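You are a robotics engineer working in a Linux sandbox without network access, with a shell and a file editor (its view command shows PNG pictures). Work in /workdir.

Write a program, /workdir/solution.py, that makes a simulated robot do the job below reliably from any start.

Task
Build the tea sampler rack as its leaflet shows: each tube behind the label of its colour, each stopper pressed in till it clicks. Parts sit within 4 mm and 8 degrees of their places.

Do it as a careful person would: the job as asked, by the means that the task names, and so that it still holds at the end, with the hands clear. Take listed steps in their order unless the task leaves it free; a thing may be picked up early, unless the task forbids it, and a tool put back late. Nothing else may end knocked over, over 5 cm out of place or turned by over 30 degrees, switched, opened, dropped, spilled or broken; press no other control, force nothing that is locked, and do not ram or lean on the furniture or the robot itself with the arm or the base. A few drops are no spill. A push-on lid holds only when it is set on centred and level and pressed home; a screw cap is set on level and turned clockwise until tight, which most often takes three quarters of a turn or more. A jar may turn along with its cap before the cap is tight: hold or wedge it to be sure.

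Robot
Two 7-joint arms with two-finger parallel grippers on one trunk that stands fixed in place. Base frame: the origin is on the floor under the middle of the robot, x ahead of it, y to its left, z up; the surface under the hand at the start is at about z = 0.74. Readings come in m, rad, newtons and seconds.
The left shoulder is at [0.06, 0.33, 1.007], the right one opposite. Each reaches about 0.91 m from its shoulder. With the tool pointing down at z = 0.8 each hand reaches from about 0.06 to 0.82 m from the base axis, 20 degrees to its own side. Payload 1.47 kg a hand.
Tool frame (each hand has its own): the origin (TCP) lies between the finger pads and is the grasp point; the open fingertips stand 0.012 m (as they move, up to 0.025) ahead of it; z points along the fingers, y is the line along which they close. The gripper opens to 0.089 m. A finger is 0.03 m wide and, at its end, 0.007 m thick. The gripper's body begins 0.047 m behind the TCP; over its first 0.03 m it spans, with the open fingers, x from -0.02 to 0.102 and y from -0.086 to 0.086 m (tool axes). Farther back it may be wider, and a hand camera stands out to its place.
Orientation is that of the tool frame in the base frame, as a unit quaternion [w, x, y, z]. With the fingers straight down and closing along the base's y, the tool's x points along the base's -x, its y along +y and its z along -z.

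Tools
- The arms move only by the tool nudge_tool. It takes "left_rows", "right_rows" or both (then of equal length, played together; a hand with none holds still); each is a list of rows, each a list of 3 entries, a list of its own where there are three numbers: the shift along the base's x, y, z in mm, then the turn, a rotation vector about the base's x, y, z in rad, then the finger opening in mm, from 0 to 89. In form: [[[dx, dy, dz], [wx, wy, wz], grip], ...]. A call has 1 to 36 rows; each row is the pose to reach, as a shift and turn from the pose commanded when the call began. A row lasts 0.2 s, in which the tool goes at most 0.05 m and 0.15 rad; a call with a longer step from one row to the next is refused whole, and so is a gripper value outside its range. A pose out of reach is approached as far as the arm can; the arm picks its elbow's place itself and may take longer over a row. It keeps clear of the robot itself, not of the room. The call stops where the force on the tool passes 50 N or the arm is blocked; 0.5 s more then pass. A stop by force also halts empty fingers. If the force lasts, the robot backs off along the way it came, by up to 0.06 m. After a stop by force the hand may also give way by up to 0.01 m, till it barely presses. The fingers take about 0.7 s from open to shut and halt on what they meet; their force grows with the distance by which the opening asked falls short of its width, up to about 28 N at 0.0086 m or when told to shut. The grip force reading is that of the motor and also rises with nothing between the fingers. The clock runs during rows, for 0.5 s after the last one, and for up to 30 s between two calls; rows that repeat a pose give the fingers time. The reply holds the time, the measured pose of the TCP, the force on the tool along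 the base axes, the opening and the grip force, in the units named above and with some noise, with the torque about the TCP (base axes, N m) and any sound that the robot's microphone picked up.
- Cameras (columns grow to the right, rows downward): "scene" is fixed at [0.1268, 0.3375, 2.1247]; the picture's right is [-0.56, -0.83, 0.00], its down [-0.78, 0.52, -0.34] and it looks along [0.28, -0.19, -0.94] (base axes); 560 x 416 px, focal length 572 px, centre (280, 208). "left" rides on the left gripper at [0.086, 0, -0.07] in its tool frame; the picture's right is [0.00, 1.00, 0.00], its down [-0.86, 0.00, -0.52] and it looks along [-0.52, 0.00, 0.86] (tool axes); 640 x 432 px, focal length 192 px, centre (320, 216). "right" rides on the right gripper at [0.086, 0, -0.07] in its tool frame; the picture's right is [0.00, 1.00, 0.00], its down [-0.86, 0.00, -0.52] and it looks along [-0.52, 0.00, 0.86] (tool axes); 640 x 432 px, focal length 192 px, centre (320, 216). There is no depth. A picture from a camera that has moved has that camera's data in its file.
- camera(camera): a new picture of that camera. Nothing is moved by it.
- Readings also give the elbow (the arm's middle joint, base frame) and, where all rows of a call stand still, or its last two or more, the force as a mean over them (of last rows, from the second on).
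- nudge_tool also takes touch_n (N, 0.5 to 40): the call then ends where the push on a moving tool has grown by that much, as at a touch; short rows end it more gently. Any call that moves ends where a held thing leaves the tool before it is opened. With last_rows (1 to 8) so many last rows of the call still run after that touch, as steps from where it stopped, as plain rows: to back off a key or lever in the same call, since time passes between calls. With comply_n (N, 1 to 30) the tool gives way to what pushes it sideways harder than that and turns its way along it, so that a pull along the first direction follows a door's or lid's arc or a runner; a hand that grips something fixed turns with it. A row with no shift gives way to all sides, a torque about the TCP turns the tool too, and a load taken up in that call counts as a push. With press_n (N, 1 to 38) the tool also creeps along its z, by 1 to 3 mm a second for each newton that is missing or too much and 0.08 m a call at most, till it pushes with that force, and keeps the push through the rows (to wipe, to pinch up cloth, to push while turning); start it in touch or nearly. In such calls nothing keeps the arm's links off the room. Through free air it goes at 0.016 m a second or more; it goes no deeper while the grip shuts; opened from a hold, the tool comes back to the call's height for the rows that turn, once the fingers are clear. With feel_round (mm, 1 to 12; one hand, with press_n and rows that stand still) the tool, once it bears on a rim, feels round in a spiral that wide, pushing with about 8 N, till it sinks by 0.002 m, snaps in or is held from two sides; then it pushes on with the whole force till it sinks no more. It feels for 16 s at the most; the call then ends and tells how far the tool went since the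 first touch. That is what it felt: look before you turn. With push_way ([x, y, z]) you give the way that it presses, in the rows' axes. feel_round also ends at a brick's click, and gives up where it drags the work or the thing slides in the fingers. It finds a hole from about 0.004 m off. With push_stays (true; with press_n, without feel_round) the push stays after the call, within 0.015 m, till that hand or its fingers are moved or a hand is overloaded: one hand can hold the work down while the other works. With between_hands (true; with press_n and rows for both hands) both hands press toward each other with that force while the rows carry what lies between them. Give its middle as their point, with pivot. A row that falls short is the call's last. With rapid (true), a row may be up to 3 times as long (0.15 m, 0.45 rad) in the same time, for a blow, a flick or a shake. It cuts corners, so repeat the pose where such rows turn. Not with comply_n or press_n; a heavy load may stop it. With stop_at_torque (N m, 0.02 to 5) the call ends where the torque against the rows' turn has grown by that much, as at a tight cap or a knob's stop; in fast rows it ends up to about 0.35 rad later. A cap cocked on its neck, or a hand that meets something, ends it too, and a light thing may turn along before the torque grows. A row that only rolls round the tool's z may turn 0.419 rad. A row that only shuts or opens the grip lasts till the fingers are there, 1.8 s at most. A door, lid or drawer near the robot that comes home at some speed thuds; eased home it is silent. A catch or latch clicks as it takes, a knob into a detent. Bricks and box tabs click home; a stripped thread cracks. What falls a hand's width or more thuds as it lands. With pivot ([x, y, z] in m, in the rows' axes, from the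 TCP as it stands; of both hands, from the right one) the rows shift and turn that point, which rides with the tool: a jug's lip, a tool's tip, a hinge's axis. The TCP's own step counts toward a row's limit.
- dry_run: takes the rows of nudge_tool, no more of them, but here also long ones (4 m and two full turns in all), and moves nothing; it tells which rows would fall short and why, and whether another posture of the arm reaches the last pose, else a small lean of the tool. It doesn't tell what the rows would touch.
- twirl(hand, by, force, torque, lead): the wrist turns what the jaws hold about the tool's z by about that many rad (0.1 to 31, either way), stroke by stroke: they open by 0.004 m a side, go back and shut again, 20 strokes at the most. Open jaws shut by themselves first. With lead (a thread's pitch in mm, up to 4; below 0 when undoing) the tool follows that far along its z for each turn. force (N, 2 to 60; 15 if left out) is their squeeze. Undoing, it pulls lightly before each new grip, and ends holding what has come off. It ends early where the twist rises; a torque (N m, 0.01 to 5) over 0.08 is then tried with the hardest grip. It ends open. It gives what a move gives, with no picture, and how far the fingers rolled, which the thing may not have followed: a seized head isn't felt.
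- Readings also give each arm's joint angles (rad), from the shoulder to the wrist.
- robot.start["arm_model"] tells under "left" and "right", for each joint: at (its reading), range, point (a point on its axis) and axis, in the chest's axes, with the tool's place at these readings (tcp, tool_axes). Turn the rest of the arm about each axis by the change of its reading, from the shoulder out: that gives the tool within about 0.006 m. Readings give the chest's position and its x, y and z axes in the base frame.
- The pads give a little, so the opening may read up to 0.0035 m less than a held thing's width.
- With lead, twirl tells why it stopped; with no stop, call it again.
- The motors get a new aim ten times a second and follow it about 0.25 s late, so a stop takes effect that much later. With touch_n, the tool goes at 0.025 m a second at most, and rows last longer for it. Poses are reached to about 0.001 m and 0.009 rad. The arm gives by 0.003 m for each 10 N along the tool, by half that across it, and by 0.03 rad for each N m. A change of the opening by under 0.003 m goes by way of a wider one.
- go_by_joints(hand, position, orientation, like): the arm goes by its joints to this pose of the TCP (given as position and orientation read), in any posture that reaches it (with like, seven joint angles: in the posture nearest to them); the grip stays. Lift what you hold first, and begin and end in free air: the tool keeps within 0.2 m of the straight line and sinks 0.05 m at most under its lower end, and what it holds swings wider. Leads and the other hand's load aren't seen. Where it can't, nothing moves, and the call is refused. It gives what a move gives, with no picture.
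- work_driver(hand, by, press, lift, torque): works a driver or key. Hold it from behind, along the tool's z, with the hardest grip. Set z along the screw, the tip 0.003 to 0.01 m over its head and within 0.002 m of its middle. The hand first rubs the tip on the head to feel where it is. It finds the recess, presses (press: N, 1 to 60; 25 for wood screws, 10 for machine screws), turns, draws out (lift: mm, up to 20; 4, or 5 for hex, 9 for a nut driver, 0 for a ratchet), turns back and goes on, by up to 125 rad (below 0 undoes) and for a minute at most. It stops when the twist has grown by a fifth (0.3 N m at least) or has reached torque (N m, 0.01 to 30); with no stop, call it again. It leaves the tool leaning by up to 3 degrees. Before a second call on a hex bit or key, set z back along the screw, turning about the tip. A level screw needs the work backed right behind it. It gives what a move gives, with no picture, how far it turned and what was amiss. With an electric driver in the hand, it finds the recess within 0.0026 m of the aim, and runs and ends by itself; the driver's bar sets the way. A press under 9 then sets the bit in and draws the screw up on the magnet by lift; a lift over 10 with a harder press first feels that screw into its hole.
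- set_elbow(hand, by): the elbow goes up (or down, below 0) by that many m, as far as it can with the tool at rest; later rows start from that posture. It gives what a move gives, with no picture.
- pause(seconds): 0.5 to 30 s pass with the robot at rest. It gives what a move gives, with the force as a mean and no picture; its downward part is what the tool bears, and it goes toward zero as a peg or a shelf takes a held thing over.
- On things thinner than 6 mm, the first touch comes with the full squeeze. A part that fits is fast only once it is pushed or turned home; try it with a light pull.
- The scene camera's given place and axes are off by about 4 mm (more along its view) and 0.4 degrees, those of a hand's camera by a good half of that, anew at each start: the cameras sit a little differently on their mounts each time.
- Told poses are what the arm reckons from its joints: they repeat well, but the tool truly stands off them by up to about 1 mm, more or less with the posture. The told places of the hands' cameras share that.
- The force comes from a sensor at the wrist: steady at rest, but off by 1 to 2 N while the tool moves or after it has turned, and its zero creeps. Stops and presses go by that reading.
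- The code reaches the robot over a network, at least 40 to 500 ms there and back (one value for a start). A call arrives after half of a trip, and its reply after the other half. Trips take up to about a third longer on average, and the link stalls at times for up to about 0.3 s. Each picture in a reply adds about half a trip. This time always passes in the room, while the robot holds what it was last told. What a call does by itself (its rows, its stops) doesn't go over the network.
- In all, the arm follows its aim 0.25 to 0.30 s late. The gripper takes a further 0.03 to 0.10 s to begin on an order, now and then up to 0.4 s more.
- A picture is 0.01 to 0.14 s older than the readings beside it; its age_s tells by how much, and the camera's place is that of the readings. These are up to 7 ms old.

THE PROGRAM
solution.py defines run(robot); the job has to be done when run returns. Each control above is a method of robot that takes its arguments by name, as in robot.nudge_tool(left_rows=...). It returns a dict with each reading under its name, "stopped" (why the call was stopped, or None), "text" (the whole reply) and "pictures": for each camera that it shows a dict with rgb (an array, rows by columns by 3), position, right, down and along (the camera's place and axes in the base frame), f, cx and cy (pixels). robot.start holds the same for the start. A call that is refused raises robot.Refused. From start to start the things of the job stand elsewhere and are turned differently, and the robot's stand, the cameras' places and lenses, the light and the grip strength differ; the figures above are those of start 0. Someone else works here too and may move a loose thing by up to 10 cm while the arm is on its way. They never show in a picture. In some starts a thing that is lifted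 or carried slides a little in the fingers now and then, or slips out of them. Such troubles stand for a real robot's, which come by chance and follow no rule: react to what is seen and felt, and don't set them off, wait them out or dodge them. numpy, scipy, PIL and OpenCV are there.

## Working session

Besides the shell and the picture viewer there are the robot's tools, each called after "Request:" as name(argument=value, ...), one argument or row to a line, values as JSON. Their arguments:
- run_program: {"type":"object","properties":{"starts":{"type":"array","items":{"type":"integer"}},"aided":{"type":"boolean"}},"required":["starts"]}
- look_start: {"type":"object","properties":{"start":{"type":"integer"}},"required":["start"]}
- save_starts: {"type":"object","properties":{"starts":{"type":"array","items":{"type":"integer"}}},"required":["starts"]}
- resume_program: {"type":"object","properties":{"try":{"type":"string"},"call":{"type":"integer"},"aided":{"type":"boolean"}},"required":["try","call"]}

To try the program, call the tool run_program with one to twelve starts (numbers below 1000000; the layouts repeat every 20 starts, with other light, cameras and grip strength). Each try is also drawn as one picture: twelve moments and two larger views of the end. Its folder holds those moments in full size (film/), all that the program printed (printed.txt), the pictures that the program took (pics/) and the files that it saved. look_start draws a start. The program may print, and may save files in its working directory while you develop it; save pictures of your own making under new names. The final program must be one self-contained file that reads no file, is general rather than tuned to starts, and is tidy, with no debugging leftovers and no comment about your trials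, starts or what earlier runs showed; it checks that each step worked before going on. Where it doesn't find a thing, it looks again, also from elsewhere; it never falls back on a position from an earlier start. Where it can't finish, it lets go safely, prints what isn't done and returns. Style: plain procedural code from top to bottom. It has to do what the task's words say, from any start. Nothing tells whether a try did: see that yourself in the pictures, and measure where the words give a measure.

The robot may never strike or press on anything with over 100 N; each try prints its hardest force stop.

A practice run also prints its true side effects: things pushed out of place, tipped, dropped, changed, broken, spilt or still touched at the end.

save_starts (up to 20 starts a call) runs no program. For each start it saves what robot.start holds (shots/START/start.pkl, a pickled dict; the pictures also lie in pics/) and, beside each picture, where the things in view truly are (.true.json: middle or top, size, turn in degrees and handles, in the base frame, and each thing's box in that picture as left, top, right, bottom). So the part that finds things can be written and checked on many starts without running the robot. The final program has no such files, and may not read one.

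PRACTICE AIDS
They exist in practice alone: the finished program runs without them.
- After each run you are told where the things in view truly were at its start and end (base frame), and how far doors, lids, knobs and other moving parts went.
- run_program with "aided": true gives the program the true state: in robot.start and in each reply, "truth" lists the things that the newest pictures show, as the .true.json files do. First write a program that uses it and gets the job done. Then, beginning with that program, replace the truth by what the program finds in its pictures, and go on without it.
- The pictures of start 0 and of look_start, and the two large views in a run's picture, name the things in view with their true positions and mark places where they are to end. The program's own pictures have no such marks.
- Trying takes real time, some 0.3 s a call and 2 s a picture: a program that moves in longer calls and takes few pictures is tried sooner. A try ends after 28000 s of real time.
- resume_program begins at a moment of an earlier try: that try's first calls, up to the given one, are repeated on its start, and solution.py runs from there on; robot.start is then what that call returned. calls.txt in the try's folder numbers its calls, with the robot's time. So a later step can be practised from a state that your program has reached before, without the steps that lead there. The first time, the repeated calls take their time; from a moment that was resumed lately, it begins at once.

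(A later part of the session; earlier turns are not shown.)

```bash
cd /workdir/dev && cat p0_head.py p1_motion.py
```

```text
"""Builds the tea sampler rack: posts, rail, tubes and stoppers, in the leaflet's order."""
from itertools import product

import cv2
import numpy as np
from scipy.optimize import least_squares, linear_sum_assignment
from scipy.spatial.transform import Rotation

TABLE = 0.74
UP = np.array([0.0, 0.0, 1.0])
SIDE = {"left": 1, "right": -1}
OTHER = {"left": "right", "right": "left"}
SHOULDER = {"left": np.array([0.06, 0.33, 1.007]), "right": np.array([0.06, -0.33, 1.007])}

# The kit, in metres. A part's origin is the middle of its underside.
SOCKETS = [(x, 0.0) for x in (-0.084, -0.042, 0.0, 0.042, 0.084)]
POST_HOLES = [(-0.1185, 0.0), (0.1185, 0.0)]
BLOCK_HOLES = [(0.06, 0.028), (0.03, -0.028), (0.0, 0.028), (-0.03, -0.028), (-0.06, 0.028)]
LABEL_OFFSET = -0.029
SIZE = {"foot": (0.270, 0.080, 0.022), "rail": (0.264, 0.042, 0.010), "block": (0.170, 0.106, 0.028),
        "post": (0.016, 0.016, 0.078), "stopper": (0.028, 0.028, 0.024), "tube": (0.025, 0.025, 0.115)}
HOLES = {"foot": [(*at, 0.01325) for at in SOCKETS] + [(*at, 0.0085) for at in POST_HOLES],
         "rail": [(*at, 0.0135) for at in SOCKETS] + [(*at, 0.0046) for at in POST_HOLES],
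         "block": []}
PITS = {**HOLES, "block": [(*at, 0.0135) for at in BLOCK_HOLES]}
# Round parts as cylinders of (from, to, radius, colour), the most telling one first.
ROUND = {"post": [(0.001, 0.063, 0.008, "beech"), (0.063, 0.076, 0.004, "beech")],
         "stopper": [(0.012, 0.0225, 0.0138, "walnut"), (0.002, 0.012, 0.010, "beech")],
         "tube": [(0.002, 0.075, 0.0115, "tea"), (0.075, 0.105, 0.0125, "band")]}
BAND = ROUND["tube"][1]
IN_BLOCK = 0.006
RAIL_STEP = ("rail", (0.0, 0.0))
STEPS = [("post", slot) for slot in POST_HOLES] + [RAIL_STEP] + [(kind, slot) for kind in ("tube", "stopper") for slot in SOCKETS]
# The grasp point and the seat in the rack, as heights over the part's underside and over the table.
GRASP = {"post": 0.060, "rail": 0.026, "tube": 0.106, "stopper": 0.032}
SEAT = {"post": 0.008, "rail": 0.072, "tube": 0.008, "stopper": 0.1125}
# How far a part goes in from where it first meets the rack.
DEPTH = {"post": 0.014, "rail": 0.014, "tube": 0.074, "stopper": 0.011}
# How far the hand may lean just over the table, and from what tilt a part that is let go still rights itself.
LEAST_LEAN = -0.6
MOST_LEAN = {"post": 1.15, "rail": 0.6, "tube": 1.3, "stopper": 0.9}
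RIGHTS_ITSELF = {"post": 0.06, "rail": 0.2, "tube": 0.06, "stopper": 0.3}
# The tilt of a stopper that rests on the rims of its head and its plug.
STOPPER_ON_SIDE = 1.19
# Colours as the logarithms of red to green and of green to blue.
COLOURS = {"red": (0.8, 0.08), "cream": (0.07, 0.05), "green": (-0.27, 0.37), "yellow": (0.22, 0.92),
           "blue": (-0.27, -0.25)}
CRUISE, CARRY = TABLE + 0.15, TABLE + 0.042
# Places of the left hand as (x, y, yaw), mirrored for the right one.
OVERVIEWS = [((0.52, 0.16, 0.3), (0.37, 0.27, 0.3)), ((0.5, 0.22, 0.3), (0.3, 0.17, 0.1)), ((0.46, 0.08, 0.0), (0.32, 0.36, 0.5))]
WORK_AREA = ((0.12, -0.62), (0.84, 0.62))

state = {}


class Trouble(Exception):
    """A step did not work out and has to be begun again."""


# ---------------------------------------------------------------- geometry

def heading(yaw):
    return np.array([np.cos(yaw), np.sin(yaw), 0.0])


def at_height(point, z):
    return np.array([point[0], point[1], z])


def wrap(angle, period=2 * np.pi):
    return (angle + period / 2) % period - period / 2


def tool_axes(yaw, lean=0.0):
    """Fingers down, camera looking along yaw; a positive lean lifts the camera's side."""
    return Rotation.from_euler("ZY", [yaw, np.pi + lean]).as_matrix()


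def fingertip(opening):
    """How far the fingertips stand ahead of the grasp point."""
    return np.sqrt(0.055 ** 2 - (opening / 2 - 0.009) ** 2) - 0.030


def bearing(hand, point):
    away = point - SHOULDER[hand]
    return np.arctan2(away[1], away[0])


def wrist_turn(hand, point, yaw):
    """The last joint's turn from its stop, where the camera faces the shoulder."""
    return SIDE[hand] * (yaw - bearing(hand, point))


def longest_reach(z):
    return np.sqrt(0.635 ** 2 - (z + 0.247 - SHOULDER["left"][2]) ** 2) + 0.076


def spare_reach(hand, point):
    return longest_reach(point[2]) - np.hypot(*(point - SHOULDER[hand])[:2])


def within_reach(hand, point, spare=0.02):
    short = max(0.0, spare - spare_reach(hand, point))
    return point - short * heading(bearing(hand, point))


# ---------------------------------------------------------------- moving

def tool_pose(hand):
    reply = state["reply"]
    w, x, y, z = reply[hand + "_orientation"]
    return np.array(reply[hand + "_position"]), Rotation.from_quat([x, y, z, w]).as_matrix()


def opening(hand):
    return state["reply"][hand + "_opening"]


def aim_at_reading(hand):
    """Takes the measured pose for the commanded one, with the yaw counted through full turns by the last joint."""
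    point, axes = tool_pose(hand)
    yaw = np.arctan2(-axes[0, 1], axes[1, 1])
    turn = state["reply"][hand + "_joint angles"][6] + np.pi
    yaw += 2 * np.pi * SIDE[hand] * round((turn - wrist_turn(hand, point, yaw)) / (2 * np.pi))
    state["aim"][hand].update(point=point, axes=axes, yaw=yaw, lean=np.arcsin(axes[2, 0]))


def send(robot, hand, poses, **options):
    """One call through poses of (point, yaw, lean); keeps track of the commanded pose."""
    aim = state["aim"][hand]
    rows, frames = [], [aim["axes"]]
    for point, yaw, lean in poses:
        step = Rotation.from_matrix(tool_axes(yaw, lean) @ frames[-1].T).as_rotvec()
        frames.append(Rotation.from_rotvec(step * 0.145 / max(np.linalg.norm(step), 0.145)).as_matrix() @ frames[-1])
        turn = Rotation.from_matrix(frames[-1] @ aim["axes"].T).as_rotvec()
        rows.append([(1000 * (point - aim["point"])).tolist(), turn.tolist(), float(1000 * aim["grip"])])
    reply = state["reply"] = robot.nudge_tool(**{hand + "_rows": rows}, **options)
    point, axes = tool_pose(hand)
    lag = [np.linalg.norm(point - pose[0]) + 0.1 * np.linalg.norm(axes - frame) for pose, frame in zip(poses, frames[1:])]
    last = int(np.argmin(lag)) if reply["stopped"] else len(poses) - 1
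    goal, yaw, lean = poses[last]
    aim.update(point=goal, axes=frames[last + 1], yaw=yaw, lean=lean)
    if "row's line" in (reply["stopped"] or ""):
        aim["point"] = at_height(goal, point[2]) if np.hypot(*(point - goal)[:2]) < 0.003 else point
    elif reply["stopped"]:
        aim.update(point=point, axes=axes)
    return reply


def poses_through(stations, step):
    """Poses along straight lines through stations of (point, yaw, lean), slowing down at each."""
    poses = []
    for first, last in zip(stations, stations[1:]):
        shift, turn, tilt = (b - a for a, b in zip(first, last))
        count = int(np.ceil(max(np.linalg.norm(shift) / step, np.hypot(turn, tilt) / 0.135, 1)))
        shares = np.cumsum([0.5] + [1] * (count - 1) + [0.5]) / count
        poses += [(first[0] + s * shift, first[1] + s * turn, first[2] + s * tilt) for s in shares]
    return poses


def aimed_pose(hand, rise=0.0):
    aim = state["aim"][hand]
    return aim["point"] + rise * UP, aim["yaw"], aim["lean"]


def follow(robot, hand, poses, **options):
    while poses:
        _, yaw, lean = aimed_pose(hand)
        count = sum(np.cumprod([np.hypot(y - yaw, l - lean) < 2.9 for _, y, l in poses[:36]]))
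        reply = send(robot, hand, poses[:count], **options)
        if reply["stopped"]:
            break
        poses = poses[count:]
    return reply


def travel(robot, hand, stations, step, **options):
    return follow(robot, hand, poses_through([aimed_pose(hand)] + stations, step), **options)
```

```bash
cd /workdir/dev && cat p2_vision.py
```

```text
# ---------------------------------------------------------------- pictures

def project(view, points):
    seen = (points - view["position"]) @ view["axes"]
    return view["centre"] + view["f"] * seen[..., :2] / np.maximum(seen[..., 2:], 1e-3)


def pixels_at(view, channel, spots):
    """A channel's values at these pixels; NaN outside the picture and where it is blanked out."""
    flat = np.nan_to_num(spots, nan=-9).astype(np.float32).reshape(-1, 2)
    rows = np.resize(np.vstack([flat, [[0, 0]]]).astype(np.float32), (len(flat) // 1024 + 1, 1024, 2))
    values, mask = (cv2.remap(view[name], rows, None, cv2.INTER_LINEAR, borderValue=np.nan) for name in (channel, "mask"))
    return (values * mask).ravel()[:len(flat)].reshape(spots.shape[:-1])


def sample(view, channel, points):
    return pixels_at(view, channel, project(view, points))


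def place_camera(view, correction):
    position, axes = view["told"]
    view["position"] = position + axes @ correction[:3]
    view["axes"] = axes @ Rotation.from_rotvec(correction[3:]).as_matrix()


def blank_out(view, points):
    if ((points - view["position"]) @ view["axes"][:, 2]).min() > 0.005:
        hull = cv2.convexHull(np.round(np.clip(project(view, points), -5000, 5000)).astype(np.int32))
        cv2.fillConvexPoly(view["mask"], hull, np.nan)


def hide_gripper(view, hand):
    point, axes = tool_pose(hand)
    half, tip = opening(hand) / 2, fingertip(opening(hand))
    pad = [(half - 0.001, tip + 0.002), (half + 0.010, tip + 0.002), (half - 0.001, tip - 0.048), (half + 0.016, tip - 0.04)]
    link = [(half, tip - 0.04), (half + 0.02, tip - 0.04), (half + 0.046, -0.047), (half + 0.046, -0.065), (0.0, -0.065)]
    for side in (1, -1):
        for shape in (pad, link):
            blank_out(view, point + np.array([(x, side * y, z) for y, z in shape for x in (-0.017, 0.017)]) @ axes.T)
    view["mask"][355:] = np.nan


def plane_grid(low, high, z, step):
    x, y = np.meshgrid(np.arange(low[0], high[0], step), np.arange(low[1], high[1], step))
    return np.stack([x, y, np.full_like(x, z)], -1)


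def ramp(values, none, full):
    return np.clip((values - none) / (full - none), 0, 1)


def develop(picture, hand):
    """A view: the camera's place and the picture in colours that make the table plain white."""
    axes = np.column_stack([picture["right"], picture["down"], picture["along"]])
    view = {"hand": hand, "told": (np.array(picture["position"]), axes), "f": picture["f"], "slabs": [],
            "centre": np.array([picture["cx"], picture["cy"]]) - 0.5}
    place_camera(view, state["correction"][hand])
    rgb = picture["rgb"].astype(np.float32) + 1
    view["mask"] = np.ones(rgb.shape[:2], np.float32)
    hide_gripper(view, hand)
    spots = plane_grid((0.25, -0.45), (0.6, 0.45), TABLE, 0.008).reshape(-1, 3)
    table = np.stack([sample({**view, "raw": channel}, "raw", spots) for channel in cv2.split(rgb)], -1)
    table = table[~np.isnan(table[:, 0])]
    if hand not in state["white"]:
        state["white"][hand] = np.median(table / table[:, 1:2], axis=0)
    table = table / state["white"][hand]
    plain = table[np.ptp(table, axis=1) < 0.08 * table[:, 1], 1]
    rgb /= state["white"][hand] * (np.percentile(plain, 60) if len(plain) > 50 else np.median(rgb))
    red, green, blue = cv2.split(rgb ** 2.2)  # blur shifts no edge in linear light
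    view.update(rgb=rgb, light=green, pale=2 * red - blue, warm=rgb[..., 0] - rgb[..., 2])
    red, green, blue = cv2.split(cv2.GaussianBlur(rgb, (3, 3), 0.7))
    hue, warmth = (green - blue) / np.maximum(red - blue, 0.01), (red - blue) / (red + blue + 0.1)
    view["wood"] = ramp(warmth, 0.06, 0.15)
    tint = (1.04 * green - blue) / np.maximum(red - blue, 0.01)  # the table is greenish; this hue is the same under glare
    view["walnut"] = ramp(warmth - 0.06 * ramp(green, 0.75, 0.55), 0.02, 0.06) * ramp(tint, 0.15, 0.25) * ramp(tint, 0.52, 0.45)
    view["beech"] = view["wood"] * ramp(tint, 0.45, 0.52) * ramp(tint, 0.81, 0.75)
    view["tea"] = np.maximum(ramp((green - blue) / (green + blue + 0.1), 0.025, 0.06) * ramp(hue, 0.62, 0.75),
                             ramp(green, 0.7, 0.55) * ramp(warmth, 0.015, 0.045) * ramp(warmth, 0.21, 0.17))
    view["shade"] = -np.log(np.clip(green, 0.3, 1.3))
    view["vivid"] = np.minimum(2 * (abs(red - green) + abs(green - blue)) / (red + green + blue), 1)
    for name, (to_green, to_blue) in COLOURS.items():
        miss = (np.log(red / green) - to_green) ** 2 + (np.log(green / blue) - to_blue) ** 2
        view[name] = ramp(np.exp(-miss / (0.02 + 0.1 * (to_green ** 2 + to_blue ** 2))), 0.04, 0.35)
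    view["cream"] = ramp(warmth, 0.025, 0.05) * ramp(warmth, 0.22, 0.16) * ramp(abs(hue - 0.5), 0.2, 0.12) * ramp(green, 0.4, 0.55)
    return view


def look(robot, hand):
    return develop(robot.camera(camera=hand)["pictures"][hand], hand)


# ---------------------------------------------------------------- shapes of the parts

def unit(vectors):
    return vectors / (np.linalg.norm(vectors, axis=-1, keepdims=True) + 1e-12)


def dot(a, b):
    return np.sum(a * b, axis=-1, keepdims=True)


def make_part(kind, origin, yaw=0.0, tilt=0.0):
    return {"kind": kind, "origin": np.array(origin), "axes": Rotation.from_euler("ZY", [yaw, tilt]).as_matrix()}


def on_part(part, x, y, z=0.0):
    return part["origin"] + np.stack(np.broadcast_arrays(x, y, z), -1) @ part["axes"].T


def middle_of(part):
    return on_part(part, 0, 0, SIZE[part["kind"]][2] / 2)


def yaw_of(part):
    return np.arctan2(-part["axes"][0, 1], part["axes"][1, 1])


def distance_to(part, points):
    size = np.array(SIZE[part["kind"]])
    local = abs((points - middle_of(part)) @ part["axes"])
    if part["kind"] in ROUND:
        local, size = np.stack([np.hypot(local[..., 0], local[..., 1]), local[..., 2]], -1), size[1:]
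    gaps = local - size / 2
    return np.linalg.norm(np.maximum(gaps, 0), axis=-1) + np.minimum(gaps.max(-1), 0)


def over_ground(points, parts):
    """How far these points are clear of the table and of those parts that are flat; below 0 inside them."""
    gaps = points[..., 2] - TABLE
    for slab in [part for part in parts if part["kind"] in PITS]:
        local = (points - slab["origin"]) @ slab["axes"]
        in_pit = np.max([radius - np.hypot(local[..., 0] - x, local[..., 1] - y) for x, y, radius in PITS[slab["kind"]]], axis=0)
        in_pit = np.minimum(in_pit, points[..., 2] - TABLE - IN_BLOCK)
        gaps = np.minimum(gaps, np.maximum(distance_to(slab, points), in_pit))
    return gaps


def underside(kind, origins, axes):
    """Points along the lowest line of round parts at these poses."""
    down = unit(axes[..., 2:] * axes - UP)
    return np.stack([origins + height * axes + radius * down for low, high, radius, _ in ROUND[kind]
                     for height in np.linspace(low, high, 4)], -2)


def crosses(eye, points, origin, axis, cylinder):
    """Where along each line of sight (0 at the eye, 1 at its point) it enters the cylinder; inf if it misses."""
    low, high, radius, _ = cylinder
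    start, sight = eye - origin, points - eye
    level, climb = dot(start, axis), dot(sight, axis) + 1e-12
    start, sight = start - level * axis, sight - climb * axis
    nearest = -dot(start, sight) / (dot(sight, sight) + 1e-12)
    miss = start + nearest * sight
    inside = radius ** 2 - dot(miss, miss)
    half = np.sqrt(np.maximum(inside, 0) / (dot(sight, sight) + 1e-12))
    ends = (low - level) / climb, (high - level) / climb
    enter, leave = np.maximum(nearest - half, np.minimum(*ends)), np.minimum(nearest + half, np.maximum(*ends))
    return np.where((inside > 0) & (enter < leave), enter, np.inf)[..., 0]


def hides(slab, eye, points):
    """Whether a flat part lies between the eye and these points."""
    half = np.array(SIZE[slab["kind"]]) / 2
    start, sight = (eye - middle_of(slab)) @ slab["axes"], (points - eye) @ slab["axes"] + 1e-12
    ends = (half - start) / sight, (-half - start) / sight
    return np.minimum(*ends).max(-1) < np.minimum(np.maximum(*ends).min(-1), 1)


def round_outline(eye, kind, origin, axis, cylinder, spacing):
    """Points on the outline of one cylinder of round parts and their outward normals; NaN where another covers it."""
    low, high, radius, colour = cylinder
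    origin, axis = origin[..., None, :], axis[..., None, :]
    level = dot(eye - origin, axis)
    toward = eye - origin - level * axis
    front = unit(toward)
    aside = np.cross(axis, front)
    graze = np.arccos(np.minimum(radius / np.sqrt(dot(toward, toward) + 1e-12), 1))
    arc = np.linspace(-0.85, 0.85, int(2.7 * radius / spacing) + 2)[:, None]
    run = np.linspace(low + 0.002, high - 0.002, int((high - low) / spacing) + 1)[:, None]
    strokes = [(side * graze, run, 0) for side in (1, -1)]
    for height, end in ((low, -1), (high, 1)):
        shows_face = (end * (level - height) > 0) & (colour != "band")
        strokes.append((np.where(shows_face, np.pi + arc * (np.pi - graze), arc * graze), height, end))
    points, normals = [], []
    for angle, height, end in strokes:
        outward = np.cos(angle) * front + np.sin(angle) * aside
        points.append(origin + height * axis + radius * outward)
        normal = unit(np.cross(np.cross(axis, outward) if end else axis, points[-1] - eye))
        normals.append(normal * np.sign(dot(normal, end * axis if end else outward)))
    points, normals = np.concatenate(points, -2), np.concatenate(normals, -2)
    for other in ROUND[kind]:
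        if other != cylinder and colour != "band":
            normals[np.isfinite(crosses(eye, points + 0.001 * normals, origin, axis, other))] = np.nan
    return points, normals


def slab_outline(eye, part):
    """Points on the rims of a flat part's upper face and their normals, which point off that face."""
    length, width, height = SIZE[part["kind"]]
    spots, offs = [], []
    for x, y, radius in HOLES[part["kind"]]:
        for angle in np.linspace(0, 2 * np.pi, int(radius / 0.0006), endpoint=False):
            spots.append(np.array([x, y, height]) + radius * heading(angle))
            offs.append(-heading(angle))
    if part["kind"] != "foot":
        for side in (1, -1):
            for x in np.arange(0.005 - length / 2, length / 2 - 0.004, 0.005):
                spots.append((x, side * width / 2, height))
                offs.append((0, side, 0))
            if part["kind"] == "rail" and 0.01 < side * (eye - part["origin"]) @ part["axes"][:, 0] - length / 2:
                continue  # its end face would pass for the upper face
            for y in np.arange(0.004 - width / 2, width / 2 - 0.003, 0.003):
                spots.append((side * length / 2, y, height))
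                offs.append((side, 0, 0))
    points, off = on_part(part, *np.transpose(spots)), np.array(offs) @ part["axes"].T
    normals = unit(np.cross(np.cross(part["axes"][:, 2], off), points - eye))
    return points, normals * np.sign(dot(normals, off))


def outline(view, part):
    if part["kind"] in HOLES:
        return slab_outline(view["position"], part)
    strokes = [round_outline(view["position"], part["kind"], part["origin"], part["axes"][:, 2], cylinder, 0.002)
               for cylinder in ROUND[part["kind"]]]
    return tuple(np.concatenate(stroke) for stroke in zip(*strokes))


def corners(part, margin=0.0):
    """Points on the part's surface whose hull holds it."""
    length, width, height = SIZE[part["kind"]]
    if part["kind"] in HOLES:
        rim = [(a * (length / 2 + margin), b * (width / 2 + margin)) for a in np.linspace(-1, 1, 9) for b in (1, -1)]
    else:
        rim = [(width / 2 + margin) * heading(angle)[:2] for angle in np.arange(12) * np.pi / 6]
    levels = np.linspace(-margin, height + margin, int(height / 0.03) + 2)
    return on_part(part, *np.transpose([(x, y, z) for x, y in rim for z in levels]))


def without(view, parts, above=TABLE, margin=0.002):
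    """The view with everything blanked out that these parts, from that height up, may hide."""
    view = {**view, "mask": view["mask"].copy()}
    for part in parts:
        points = corners(part, margin)
        if points[:, 2].max() > above + 0.003:
            points[:, 2] = np.maximum(points[:, 2], above)
            blank_out(view, points)
    return view


# ---------------------------------------------------------------- fitting a part to the edges in pictures

EDGE_CHANNEL = {"foot": "light", "rail": "pale", "block": "pale", "post": "warm", "stopper": "warm"}


def find_edges(view, part, reach):
    """Outline points (in the part's frame), the edge pixels found for them, their normals, and how many were sought."""
    points, normals = outline(view, part)
    spots, across = project(view, points), unit(normals @ view["axes"][:, :2])
    pixels = max(reach * view["f"] / np.linalg.norm(points - view["position"], axis=1).mean(), 1.5)
    steps = np.arange(-np.ceil(pixels) - 2, np.ceil(pixels) + 2.1, 0.5)
    profile = pixels_at(view, EDGE_CHANNEL[part["kind"]], spots[:, None] + steps[:, None] * across[:, None])
    usable = ~np.isnan(profile).any(axis=1)
    if usable.sum() < 8:
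        return np.zeros((0, 3)), np.zeros((0, 2)), np.zeros((0, 2)), 0
    profile, points, spots, across = profile[usable], points[usable], spots[usable], across[usable]
    fall = profile[:, :-3] + profile[:, 1:-2] - profile[:, 2:-1] - profile[:, 3:]
    middles = steps[:-3] + 0.75
    best = np.argmax((fall * np.exp(-0.3 * (middles / pixels) ** 2))[:, 1:-1], axis=1) + 1
    before, peak, after = (fall[np.arange(len(fall)), best + k] for k in (-1, 0, 1))
    offset = middles[best] + 0.25 * np.clip((after - before) / (2 * peak - before - after + 1e-9), -1, 1)
    clear = peak > max(0.02, 0.15 * np.median(peak))
    local = (points - part["origin"]) @ part["axes"]
    return local[clear], (spots + offset[:, None] * across)[clear], across[clear], usable.sum()


def shifted(part, change):
    """The part moved by change[:3] and turned about its origin by change[3:]."""
    return {**part, "origin": part["origin"] + change[:3], "axes": Rotation.from_rotvec(change[3:]).as_matrix() @ part["axes"]}


def edge_misfit(view, part, edges):
    local, spots, across, _ = edges
    return dot(project(view, on_part(part, *local.T)) - spots, across)[:, 0]


def fit(views, part, freedoms=None, reaches=(0.005, 0.003, 0.0015)):
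    """Moves the part onto its edges; tells how many of them were in sight and what share of those agree."""
    if freedoms is None:
        freedoms = np.eye(6)[[0, 1, 5] if part["kind"] in HOLES else [0, 1]]
    for reach in reaches:
        found = [find_edges(view, part, reach) for view in views]
        sought = sum(edges[3] for edges in found)
        if sought < 12:
            return {**part, "sought": sought, "agree": 0.0}

        def misfit(amounts):
            moved = shifted(part, amounts @ freedoms)
            return np.concatenate([edge_misfit(view, moved, edges) for view, edges in zip(views, found)])

        result = least_squares(lambda amounts: np.append(misfit(amounts), 30 * amounts), np.zeros(len(freedoms)),
                               loss="cauchy", f_scale=max(0.5, 300 * reach), x_scale=0.001, max_nfev=12)
        slack = 0.5 + 0.0006 * views[0]["f"] / np.linalg.norm(part["origin"] - views[0]["position"])
        agree = np.sum(np.abs(misfit(result.x)) < slack) / sought
        part = shifted(part, result.x @ freedoms)
    return {**part, "sought": sought, "agree": agree}


def calibrate(hand, views, foot):
    """Finds how the camera sits on its mount from views of the foot out of different directions."""
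    spread = np.array([0.002] * 3 + [0.004] * 3)
    freedoms = np.eye(6)[[0, 1, 5]]
    for reach in (0.004, 0.002):
        found = [find_edges(view, fit([view], foot), reach) for view in views]

        def misfit(amounts):
            for view in views:
                place_camera(view, amounts[:6])
            moved = shifted(foot, amounts[6:] @ freedoms)
            errors = [edge_misfit(view, moved, edges) for view, edges in zip(views, found)]
            return np.concatenate(errors + [np.tile(0.3 * amounts[:6] / spread, 20)])

        start = np.append(state["correction"][hand], np.zeros(3))
        amounts = least_squares(misfit, start, loss="soft_l1", f_scale=0.5, x_scale=0.001).x
        misfit(amounts)
        state["correction"][hand] = amounts[:6]
        foot = shifted(foot, amounts[6:] @ freedoms)
    return foot


# ---------------------------------------------------------------- finding parts anywhere on the table

def mean_seen(values, axis=0):
    seen = ~np.isnan(values)
    return np.where(seen, values, 0).sum(axis) / np.maximum(seen.sum(axis), 1)


def peaks(scores, places, apart, least, most):
    """Indices of the best scores whose places lie apart."""
    chosen = []
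    for index in np.argsort(-scores):
        if scores[index] < least or len(chosen) == most:
            break
        if all(np.linalg.norm(places[index] - places[other]) > apart for other in chosen):
            chosen.append(index)
    return chosen


def slab_pattern(kind, x, y):
    """Regions of a flat part's upper face, each with the channel that shows it and a weight."""
    length, width, _ = SIZE[kind]
    outside = np.maximum(abs(x) - length / 2, abs(y) - width / 2)
    from_hole = np.min([np.hypot(x - a, y - b) - r for a, b, r in HOLES[kind]] + [np.ones_like(x)], axis=0)
    if kind == "foot":
        labels = np.any([(abs(x - a) < 0.015) & (abs(y - LABEL_OFFSET) < 0.007) for a, _ in SOCKETS], axis=0)
        plain = (outside < -0.002) & (from_hole > 0.002) & (y > -0.018)
        return [("shade", from_hole < -0.002, 1), ("shade", plain, -1), ("wood", plain, -1), ("vivid", labels, 1), ("vivid", plain, -1)]
    regions = [("wood", (outside < -0.002) & (from_hole > 0.002), 1), ("wood", (outside > 0.008) & (outside < 0.025), -1.5)]
    if kind == "rail":
        regions += [("shade", (outside < -0.002) & (from_hole > 0.002), -0.6), ("shade", from_hole < -0.003, 0.6)]
    return regions


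def scan_for_slab(views, kind, z=TABLE):
    """Likely poses of a flat part, the best first."""
    step = 0.003
    grid = plane_grid(*WORK_AREA, z + SIZE[kind][2], step)
    y, x = step * np.mgrid[-52:53, -52:53]
    channels = {name for name, _, _ in slab_pattern(kind, x, y)}
    maps = {name: mean_seen(np.array([sample(view, name, grid) for view in views])).astype(np.float32) for name in channels}
    best, best_yaw = np.full(grid.shape[:2], -np.inf), np.zeros(grid.shape[:2])
    for yaw in np.arange(0, 2 * np.pi if kind == "foot" else np.pi, 0.05):
        regions = slab_pattern(kind, x * np.cos(yaw) + y * np.sin(yaw), y * np.cos(yaw) - x * np.sin(yaw))
        score = sum(cv2.filter2D(maps[name], -1, sum(w * mask / mask.sum() for n, mask, w in regions if n == name).astype(np.float32))
                    for name in channels)
        best_yaw[score > best] = yaw
        best = np.maximum(best, score)
    places = grid.reshape(-1, 3)
    return [{**make_part(kind, at_height(places[i], z), best_yaw.flat[i]), "score": best.flat[i]}
            for i in peaks(best.ravel(), places, 0.015, 0.2, 8)]


def channel_of(part, cylinder):
    return part["colour"] if cylinder is BAND else cylinder[3]


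def round_score(views, part, origins, axes, spacing=0.008):
    """How well a round part at these poses fills its outline with its colours, and nothing beyond."""
    scores, weights = [], []
    for view in views:
        contrast = []
        for cylinder in ROUND[part["kind"]]:
            channel = channel_of(part, cylinder)
            points, normals = round_outline(view["position"], part["kind"], origins, axes, cylinder, spacing)
            margin = 0.001 + np.linalg.norm(points - view["position"], axis=-1, keepdims=True) * 1.2 / view["f"]
            inside, outside = points - np.minimum(margin, 0.003) * normals, points + 1.3 * margin * normals
            entries = [crosses(view["position"], inside, origins[..., None, :], axes[..., None, :], each) for each in ROUND[part["kind"]]]
            in_front = np.argmin(entries, 0) == ROUND[part["kind"]].index(cylinder)
            for slab in view["slabs"]:
                in_front &= ~hides(slab, view["position"], inside)
            contrast.append(np.where(in_front, sample(view, channel, inside) - sample(view, channel, outside), np.nan))
        contrast = np.concatenate(contrast, -1)
        scores.append(np.maximum(mean_seen(contrast, -1), 0) ** 2)
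        weights.append(np.mean(~np.isnan(contrast), -1))
    return np.sum(np.multiply(scores, weights), 0) / np.maximum(np.sum(weights, 0), 0.4 * np.sqrt(len(views)))


def score_of(views, part):
    return round_score(views, part, part["origin"], part["axes"][:, 2], 0.003)


def refine(views, part, reach):
    """Shifts a round part by up to this reach along x, y and z to where it scores best."""
    shifts = np.stack(np.meshgrid(*[np.arange(-r, r + 1e-6, 0.001) for r in reach]), -1).reshape(-1, 3)
    scores = round_score(views, part, part["origin"] + shifts, part["axes"][:, 2], 0.003)
    weights = np.exp(20 * (scores / (scores.max() + 1e-6) - 1))
    return {**part, "origin": part["origin"] + weights @ shifts / weights.sum(), "score": scores.max()}


def scan_for_upright(views, kind, area=WORK_AREA):
    """Likely places of posts or stoppers that stand on the table, the best first."""
    low, high, _, colour = ROUND[kind][0]
    origins = plane_grid(*area, TABLE, 0.0025).reshape(-1, 3)
    origins = origins[mean_seen(np.array([sample(view, colour, origins + (low + high) / 2 * UP) for view in views])) > 0.6]
    scores = round_score(views, {"kind": kind}, origins, UP)
    return [{**make_part(kind, origins[i]), "score": scores[i]} for i in peaks(scores, origins, 0.02, 0.2, 12)]


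def there_before(channel, points):
    """How much of this colour the first views showed at these points, leaving out the parts that are built in."""
    values = np.array([sample(view, channel, points) for view in state["first views"]])
    return np.nansum(values, 0) / np.maximum(np.sum(~np.isnan(values), 0), 2)


def blobs(views, channel, radius, area, others):
    """Places on or over the table, outside the other parts, that have newly got this colour and are about this size."""
    spots = np.concatenate([plane_grid(*area, z, 0.005).reshape(-1, 3) for z in np.arange(TABLE + 0.008, TABLE + 0.14, 0.005)])
    fill = np.array([sample(view, channel, spots) for view in views])
    spots = spots[(mean_seen(fill) > 0.6) & (np.nansum(fill, 0) > 1.3)]
    spots = spots[np.all([distance_to(other, spots) > 0.002 for other in others], axis=0)]
    ring = np.array([heading(angle)[:2] for angle in np.arange(8) * np.pi / 4])
    contrast, sights = 0, 1
    for view in views:
        size = radius * view["f"] / np.linalg.norm(spots - view["position"], axis=1)[:, None, None]
        inner, outer = (pixels_at(view, channel, project(view, spots)[:, None] + scale * size * ring) for scale in (0.5, 1.8))
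        contrast, sights = contrast + np.maximum(mean_seen(inner - outer, 1), 0), sights + np.mean(~np.isnan(inner), 1)
    contrast = contrast / sights * (1 - there_before(channel, spots))
    lying = spots[:, 2] < TABLE + radius + 0.003
    return spots[peaks(contrast * lying, spots, 0.02, 0.15, 5) + peaks(contrast * ~lying, spots, 0.02, 0.15, 6)]


def best_pose_near(views, part, spot, cylinder):
    """Breeds guesses at the pose of a round part that has this cylinder at about this spot."""
    chance = np.random.default_rng(0)
    kind = part["kind"]
    length, (low, high, _, colour) = SIZE[kind][2], ROUND[kind][0]
    axes = unit(chance.normal(size=(1500, 3)))
    middles = spot + 0.003 * chance.normal(size=axes.shape) + (length / 2 - chance.uniform(*cylinder[:2], (len(axes), 1))) * axes
    for spread in 0.82 ** np.arange(12):
        origins = middles - length / 2 * axes
        sunk = -over_ground(underside(kind, origins, axes), views[0]["slabs"]).min(-1)
        scores = round_score(views, part, origins, axes) - 40 * np.maximum(sunk - 0.001, 0)
        parents = np.repeat(np.argsort(-scores)[:15], 20)
        noise = spread * chance.normal(size=(3, len(parents), 3))
        noise[:, ::20] = 0
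        middles = middles[parents] + 0.003 * noise[0] + 0.1 * length * noise[1, :, :1] * axes[parents]
        axes = unit(axes[parents] + 0.008 / length * noise[2])
        turned = np.arange(len(axes)) % 5 == 1
        middles[turned] += (low + high - length) * axes[turned]
        axes[turned] *= -1
    pose = make_part(kind, middles[0] - length / 2 * axes[0], np.arctan2(axes[0, 1], axes[0, 0]), np.arccos(axes[0, 2]))
    old = there_before(colour, on_part(pose, 0, 0, np.linspace(low, high, 9))).mean()
    return {**pose, "colour": part.get("colour"), "score": scores.max() - old}


def scan_for_strays(views, part, area, others):
    """Likely poses, in any attitude, of a part like this one."""
    if part["kind"] == "rail":
        guesses = [guess for rise in (0.0, 0.02, 0.045, 0.07) for guess in scan_for_slab(views, "rail", TABLE + rise)[:2]]
        found = [fit(views, make_part("rail", guess["origin"], yaw_of(guess), tilt), np.eye(6), (0.01, 0.005, 0.003, 0.0015))
                 for guess in guesses for tilt in (0.0, 0.2, -0.2)]
        return [{**pose, "score": pose["agree"]} for pose in found]
    return [best_pose_near(views, part, spot, cylinder) for cylinder in ROUND[part["kind"]] if cylinder[2] > 0.005
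            for spot in blobs(views, channel_of(part, cylinder), cylinder[2], area, others)]


def band_votes(views, tube, others, colours):
    """How much the tube's band looks like each of these colours."""
    totals, weight = np.zeros(len(colours)), 0.1
    for view in views:
        middle = on_part(tube, 0, 0, np.mean(BAND[:2]))
        toward = (view["position"] - middle) @ tube["axes"]
        nearer = [other for other in others if np.linalg.norm(other["origin"] - view["position"]) < np.linalg.norm(tube["origin"] - view["position"])]
        angle, height = np.meshgrid(np.arctan2(toward[1], toward[0]) + np.linspace(-1, 1, 7), np.linspace(BAND[0] + 0.004, BAND[1] - 0.004, 5))
        points = on_part(tube, 0.0125 * np.cos(angle), 0.0125 * np.sin(angle), height)
        open_view = without(view, nearer, middle[2] - 0.015)
        votes = np.array([sample(open_view, name, points).ravel() for name in colours])
        share = np.mean(~np.isnan(votes)) * min(3 * np.hypot(*unit(toward)[:2]), 1) ** 2
        totals, weight = totals + share * mean_seen(votes, 1), weight + share
    return totals / weight


def tube_in(block, hole):
    return {**make_part("tube", on_part(block, *hole, IN_BLOCK), yaw_of(block)), "hole": hole}


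def find_block(views):
    """The block and the tubes that have not been taken from it, each with its colour."""
    holes = [hole for hole in BLOCK_HOLES if hole not in state["taken"].values()]
    colours = [colour for colour in COLOURS if colour not in state["taken"]]
    best = (0.0, [])
    for guess in scan_for_slab(views, "block"):
        for turn in (0, np.pi):
            block = make_part("block", guess["origin"], yaw_of(guess) + turn)
            tubes = [tube_in(block, hole) for hole in holes]
            block = fit([without(view, tubes, TABLE + SIZE["block"][2]) for view in views], block, reaches=(0.01, 0.005, 0.002))
            tubes = [tube_in(block, hole) for hole in holes]
            votes = np.reshape([band_votes(views, tube, tubes, colours) for tube in tubes], (len(holes), len(colours)))
            pairs = list(zip(*linear_sum_assignment(-votes)))
            score = block["agree"] + guess["score"] + 0.4 * sum(votes[pair] for pair in pairs)
            if score > best[0] and block["agree"] > 0.3:
                best = (score, [block] + [{**tubes[i], "colour": colours[k], "score": votes[i, k]} for i, k in pairs])
    return best[1]


def read_labels(views, foot):
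    """The colour of the label in front of each socket."""
    x, y = np.meshgrid(np.linspace(-0.015, 0.015, 11), LABEL_OFFSET + np.linspace(-0.006, 0.006, 5))
    votes = [[mean_seen(np.ravel([sample(view, name, on_part(foot, at + x, y, SIZE["foot"][2])) for view in views]))
              for name in COLOURS] for at, _ in SOCKETS]
    return [list(COLOURS)[k] for k in linear_sum_assignment(-np.array(votes))[1]]
```

```bash
cd /workdir/dev && cat p3_plan.py
```

```text
# ---------------------------------------------------------------- what stands where

def seat_of(kind, slot, foot=None):
    foot = foot or state["foot"]
    seat = make_part(kind, on_part(foot, *slot, SEAT[kind]), yaw_of(foot))
    return {**seat, "colour": state["labels"][SOCKETS.index(slot)] if kind == "tube" else None}


def rack_parts(foot=None):
    foot = foot or state["foot"]
    return [foot] + [seat_of(*step, foot) for step in state["built"]] if foot else []


def all_but(part):
    return rack_parts() + [other for other in state["loose"] if other is not part]


def steps_left():
    return [step for step in STEPS if step not in state["built"]]


def alike(part, other):
    return part["kind"] == other["kind"] and part.get("colour") == other.get("colour")


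def held_parts(hand):
    """What this hand holds, in the base frame: a list of one part or none."""
    if state["held"] is None or state["held"]["hand"] != hand:
        return []
    point, axes = tool_pose(hand)
    return [{**state["held"], "origin": point + axes @ state["held"]["origin"], "axes": axes @ state["held"]["axes"]}]


# ---------------------------------------------------------------- keeping clear of things

def hand_points(width, lean=0.0):
    """Points on the hand's hull, in the tool frame; where it leans far, the wrist's motors count too."""
    half, tip = width / 2, fingertip(width)
    finger = [(half, tip), (half + 0.007, tip), (half + 0.008, tip - 0.01), (half + 0.009, tip - 0.02),
              (half + 0.014, tip - 0.04), (half + 0.028, -0.035), (half + 0.042, -0.05)]
    points = [(x, side * y, z) for y, z in finger for x in (-0.015, 0.0, 0.015) for side in (1, -1)]
    points += [(x, y, -0.047) for x in np.linspace(-0.036, 0.036, 5) for y in np.linspace(-0.045, 0.045, 6)]
    points += [(x, y, z) for x in (0.055, 0.08, 0.105) for y in (-0.015, 0.015) for z in (-0.06, -0.095)]
    points += [0.056 * heading(angle) + z * UP for angle in np.arange(12) * np.pi / 6 for z in np.linspace(-0.09, -0.3, 7)]
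    if abs(lean) > 0.5:
        points += [radius * heading(angle) - 0.247 * UP for angle in np.arange(24) * np.pi / 12 for radius in (0.1, 0.14)]
    return np.array(points)


def distance_to_leaflet(points):
    """The leaflet stands somewhere behind the parts and leans back."""
    face = state["back"] + 0.25 * (points[..., 2] - TABLE)
    return np.maximum(face - points[..., 0], points[..., 2] - TABLE - 0.27)


def placed(points, pose):
    """Points given in the tool frame, with the tool at a pose of (point, yaw, lean)."""
    return pose[0] + points @ tool_axes(*pose[1:]).T


def hull_of(hand, lean):
    """Points on the hand and on what it holds, in the tool frame."""
    if held_parts(hand):
        return np.vstack([hand_points(SIZE[state["held"]["kind"]][1], lean), corners(state["held"])])
    return hand_points(state["aim"][hand]["grip"], lean)


def crowding(points, parts):
    """A cost for how near these points come to the leaflet, the shoulders and the parts; above 10 where they hit a part."""
    to_parts = min([distance_to(part, points).min() for part in parts], default=1.0)
    to_rest = min([distance_to_leaflet(points).min()] + [np.hypot(*(points - at).T[:2]).min() - 0.1 for at in SHOULDER.values()])
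    return 100 * np.clip(0.015 - min(to_parts, to_rest), 0, 0.04) + 10 * (to_parts < 0.001)


def strain(hand, pose):
    """How awkward this pose is for the arm; above 10 where it is out of reach."""
    point, yaw, lean = pose
    upright = point - 0.247 * (tool_axes(yaw, lean)[:, 2] + UP)
    spare, turn = spare_reach(hand, upright), wrist_turn(hand, upright, yaw)
    stretch = np.hypot(*(upright - SHOULDER[hand])[:2])
    cost = 0.04 * (turn - 1.5) ** 2 + max(0, 0.9 - turn) + 4 * max(0, 0.1 - spare) + 2 * abs(stretch - 0.35)
    cost += max(0, lean - 0.4) * (abs(turn - np.pi) + 40 * max(0, 0.25 - stretch))
    cost += 2 * sum(np.linalg.norm(point - p) < 0.12 and abs(yaw - y) < 0.5 for h, p, y in state["awkward"] if h == hand)
    return cost + (0 if spare > 0.004 and 0.25 < turn < 5.9 else 10 + abs(spare))


def best_pose(hand, choices, width, parts, rise):
    """Of these pairs of pose and cost, the pose that is best to reach from above and leaves room; and its whole cost."""
    costs = [cost + max(strain(hand, pose), strain(hand, (pose[0] + rise * UP, *pose[1:]))) for pose, cost in choices]
    best = (aimed_pose(hand), np.inf)
    for index in np.argsort(costs):
        if costs[index] < best[1]:
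            pose = choices[index][0]
            points = placed(hand_points(width, pose[2]), pose)
            cost = costs[index] + crowding(np.vstack([points + share * rise * UP for share in (0, 0.3, 0.6, 1)]), parts)
            best = min(best, (pose, cost), key=lambda choice: choice[1])
    return best


def yaws_along(yaw, step):
    return yaw + step * np.arange(-round(2.6 * np.pi / step), round(2.6 * np.pi / step))


def lift_elbow(robot, hand):
    if abs(state["reply"][hand + "_joint angles"][2]) > 0.6:
        state["reply"] = robot.set_elbow(hand=hand, by=0.15)


def unbend_wrist(robot, hand):
    """Leaning may have bent the wrist backward, which rows do not undo: goes upright by the joints, high over the table."""
    if state["reply"][hand + "_joint angles"][5] < 0.2:
        point, yaw, lean = aimed_pose(hand)
        travel(robot, hand, [(at_height(point, max(point[2], 0.96)), yaw, lean)], 0.02)
        point = within_reach(hand, at_height(point, 1.02), 0.05)
        turn = np.clip(wrist_turn(hand, point, yaw), 0.5, 5.5)
        x, y, z, w = Rotation.from_matrix(tool_axes(bearing(hand, point) + SIDE[hand] * turn)).as_quat()
        like = [-SIDE[hand] * bearing(hand, point), 0.1, 0.0, 1.9, 0.0, 1.3, turn - np.pi]
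        state["reply"] = robot.go_by_joints(hand=hand, position=point.tolist(), orientation=[w, x, y, z], like=like)
        note("unbent", hand, point.round(3), state["reply"][hand + "_position"], state["reply"][hand + "_joint angles"], state["reply"]["text"][:150])  #D
        aim_at_reading(hand)


def check_move(hand, reply):
    """Raises Trouble unless the hand is where it was sent, with its load."""
    aim = state["aim"][hand]
    if held_parts(hand) and opening(hand) < SIZE[state["held"]["kind"]][1] - (0.012 if state["held"]["kind"] == "stopper" else 0.005):
        kind, state["held"] = state["held"]["kind"], None
        raise Trouble(f"the {kind} slipped out of the fingers")
    point, axes = tool_pose(hand)
    if reply["stopped"] or np.linalg.norm(point - aim["point"]) > 0.006 or np.linalg.norm(axes - aim["axes"]) > 0.06:
        aim_at_reading(hand)
        raise Trouble(f"the {hand} hand fell short of its goal ({reply['stopped'] or 'out of reach'})")


def clear_heights(hand, poses):
    """The least heights of the hand at which it and its load pass well over everything near these poses."""
    hull = hull_of(hand, max(abs(pose[2]) for pose in poses))
    points = np.array([placed(hull, pose) for pose in poses])
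    floor = np.full(points.shape[:2], CARRY if held_parts(hand) else CRUISE)
    for parts, berth in ((rack_parts(), 0.03), (state["loose"], 0.06)):
        for part in parts:
            near = distance_to(part, points * [1, 1, 0] + middle_of(part)[2] * UP) < berth
            floor[near] = np.maximum(floor[near], corners(part)[:, 2].max() + 0.015)
    return np.array([pose[0][2] for pose in poses]) + np.max(floor - points[..., 2], axis=1)


def route(hand, start, goal, pull):
    """Poses from over the start to over the goal, drawn back in between by this much; a load is lifted no higher than it must."""
    farthest = max(start[0][0], goal[0][0]) - pull
    stations = [start] + [(np.minimum(point, [farthest, np.inf, np.inf]), yaw, lean) for point, yaw, lean in (start, goal)] + [goal]
    stations = [start] + [b for a, b in zip(stations, stations[1:]) if np.linalg.norm(a[0] - b[0]) + abs(a[1] - b[1]) + abs(a[2] - b[2]) > 0]
    step = 0.015 if held_parts(hand) else 0.035
    poses = [start] + poses_through(stations, step)
    heights = clear_heights(hand, poses)
    kept = [0, -1] if held_parts(hand) else slice(None)
    heights[kept] = np.maximum(heights, [pose[0][2] for pose in poses])[kept]
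    rows = np.arange(len(poses))
    heights = np.max(heights - 0.65 * step * abs(rows - rows[:, None]), axis=1)
    return [(within_reach(hand, at_height(point, z), 0.008), yaw, lean) for (point, yaw, lean), z in zip(poses, heights)]


def go_over(robot, hand, point, yaw, lean=0.0):
    """Goes to a pose from above, over every part on the way and swinging round away from the leaflet."""
    if lean < 0.3 and aimed_pose(hand)[2] > lean + 0.1:
        unbend_wrist(robot, hand)
    start, goal = aimed_pose(hand), (point, yaw, lean)
    if np.hypot(*(point - start[0])[:2]) > 0.015 or abs(yaw - start[1]) + abs(lean - start[2]) > 0.15:
        hull = hull_of(hand, max(abs(lean), abs(start[2])))
        for pull in np.arange(0, 0.2, 0.02):
            poses = route(hand, start, goal, pull)
            gaps = [distance_to_leaflet(placed(hull, pose)).min() for pose in poses]
            if min(gaps) > min(0.01, gaps[0] - 0.002, gaps[-1] - 0.002):
                break
        check_move(hand, follow(robot, hand, poses_through([start, poses[0]], 0.025) + poses[1:]))
    aim = state["aim"][hand]
    if np.linalg.norm(aim["point"] - point) + abs(aim["yaw"] - yaw) + abs(aim["lean"] - lean) > 0.0005:
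        check_move(hand, travel(robot, hand, [goal], 0.005, touch_n=6))


def park(robot, hand):
    point = np.array([0.36, SIDE[hand] * 0.42, 1.06])
    if np.linalg.norm(state["aim"][hand]["point"] - point) > 0.01:
        go_over(robot, hand, point, bearing(hand, point) + SIDE[hand] * 0.9)
        lift_elbow(robot, hand)


def set_grip(robot, hand, width):
    state["aim"][hand]["grip"] = width
    send(robot, hand, [aimed_pose(hand)])
```

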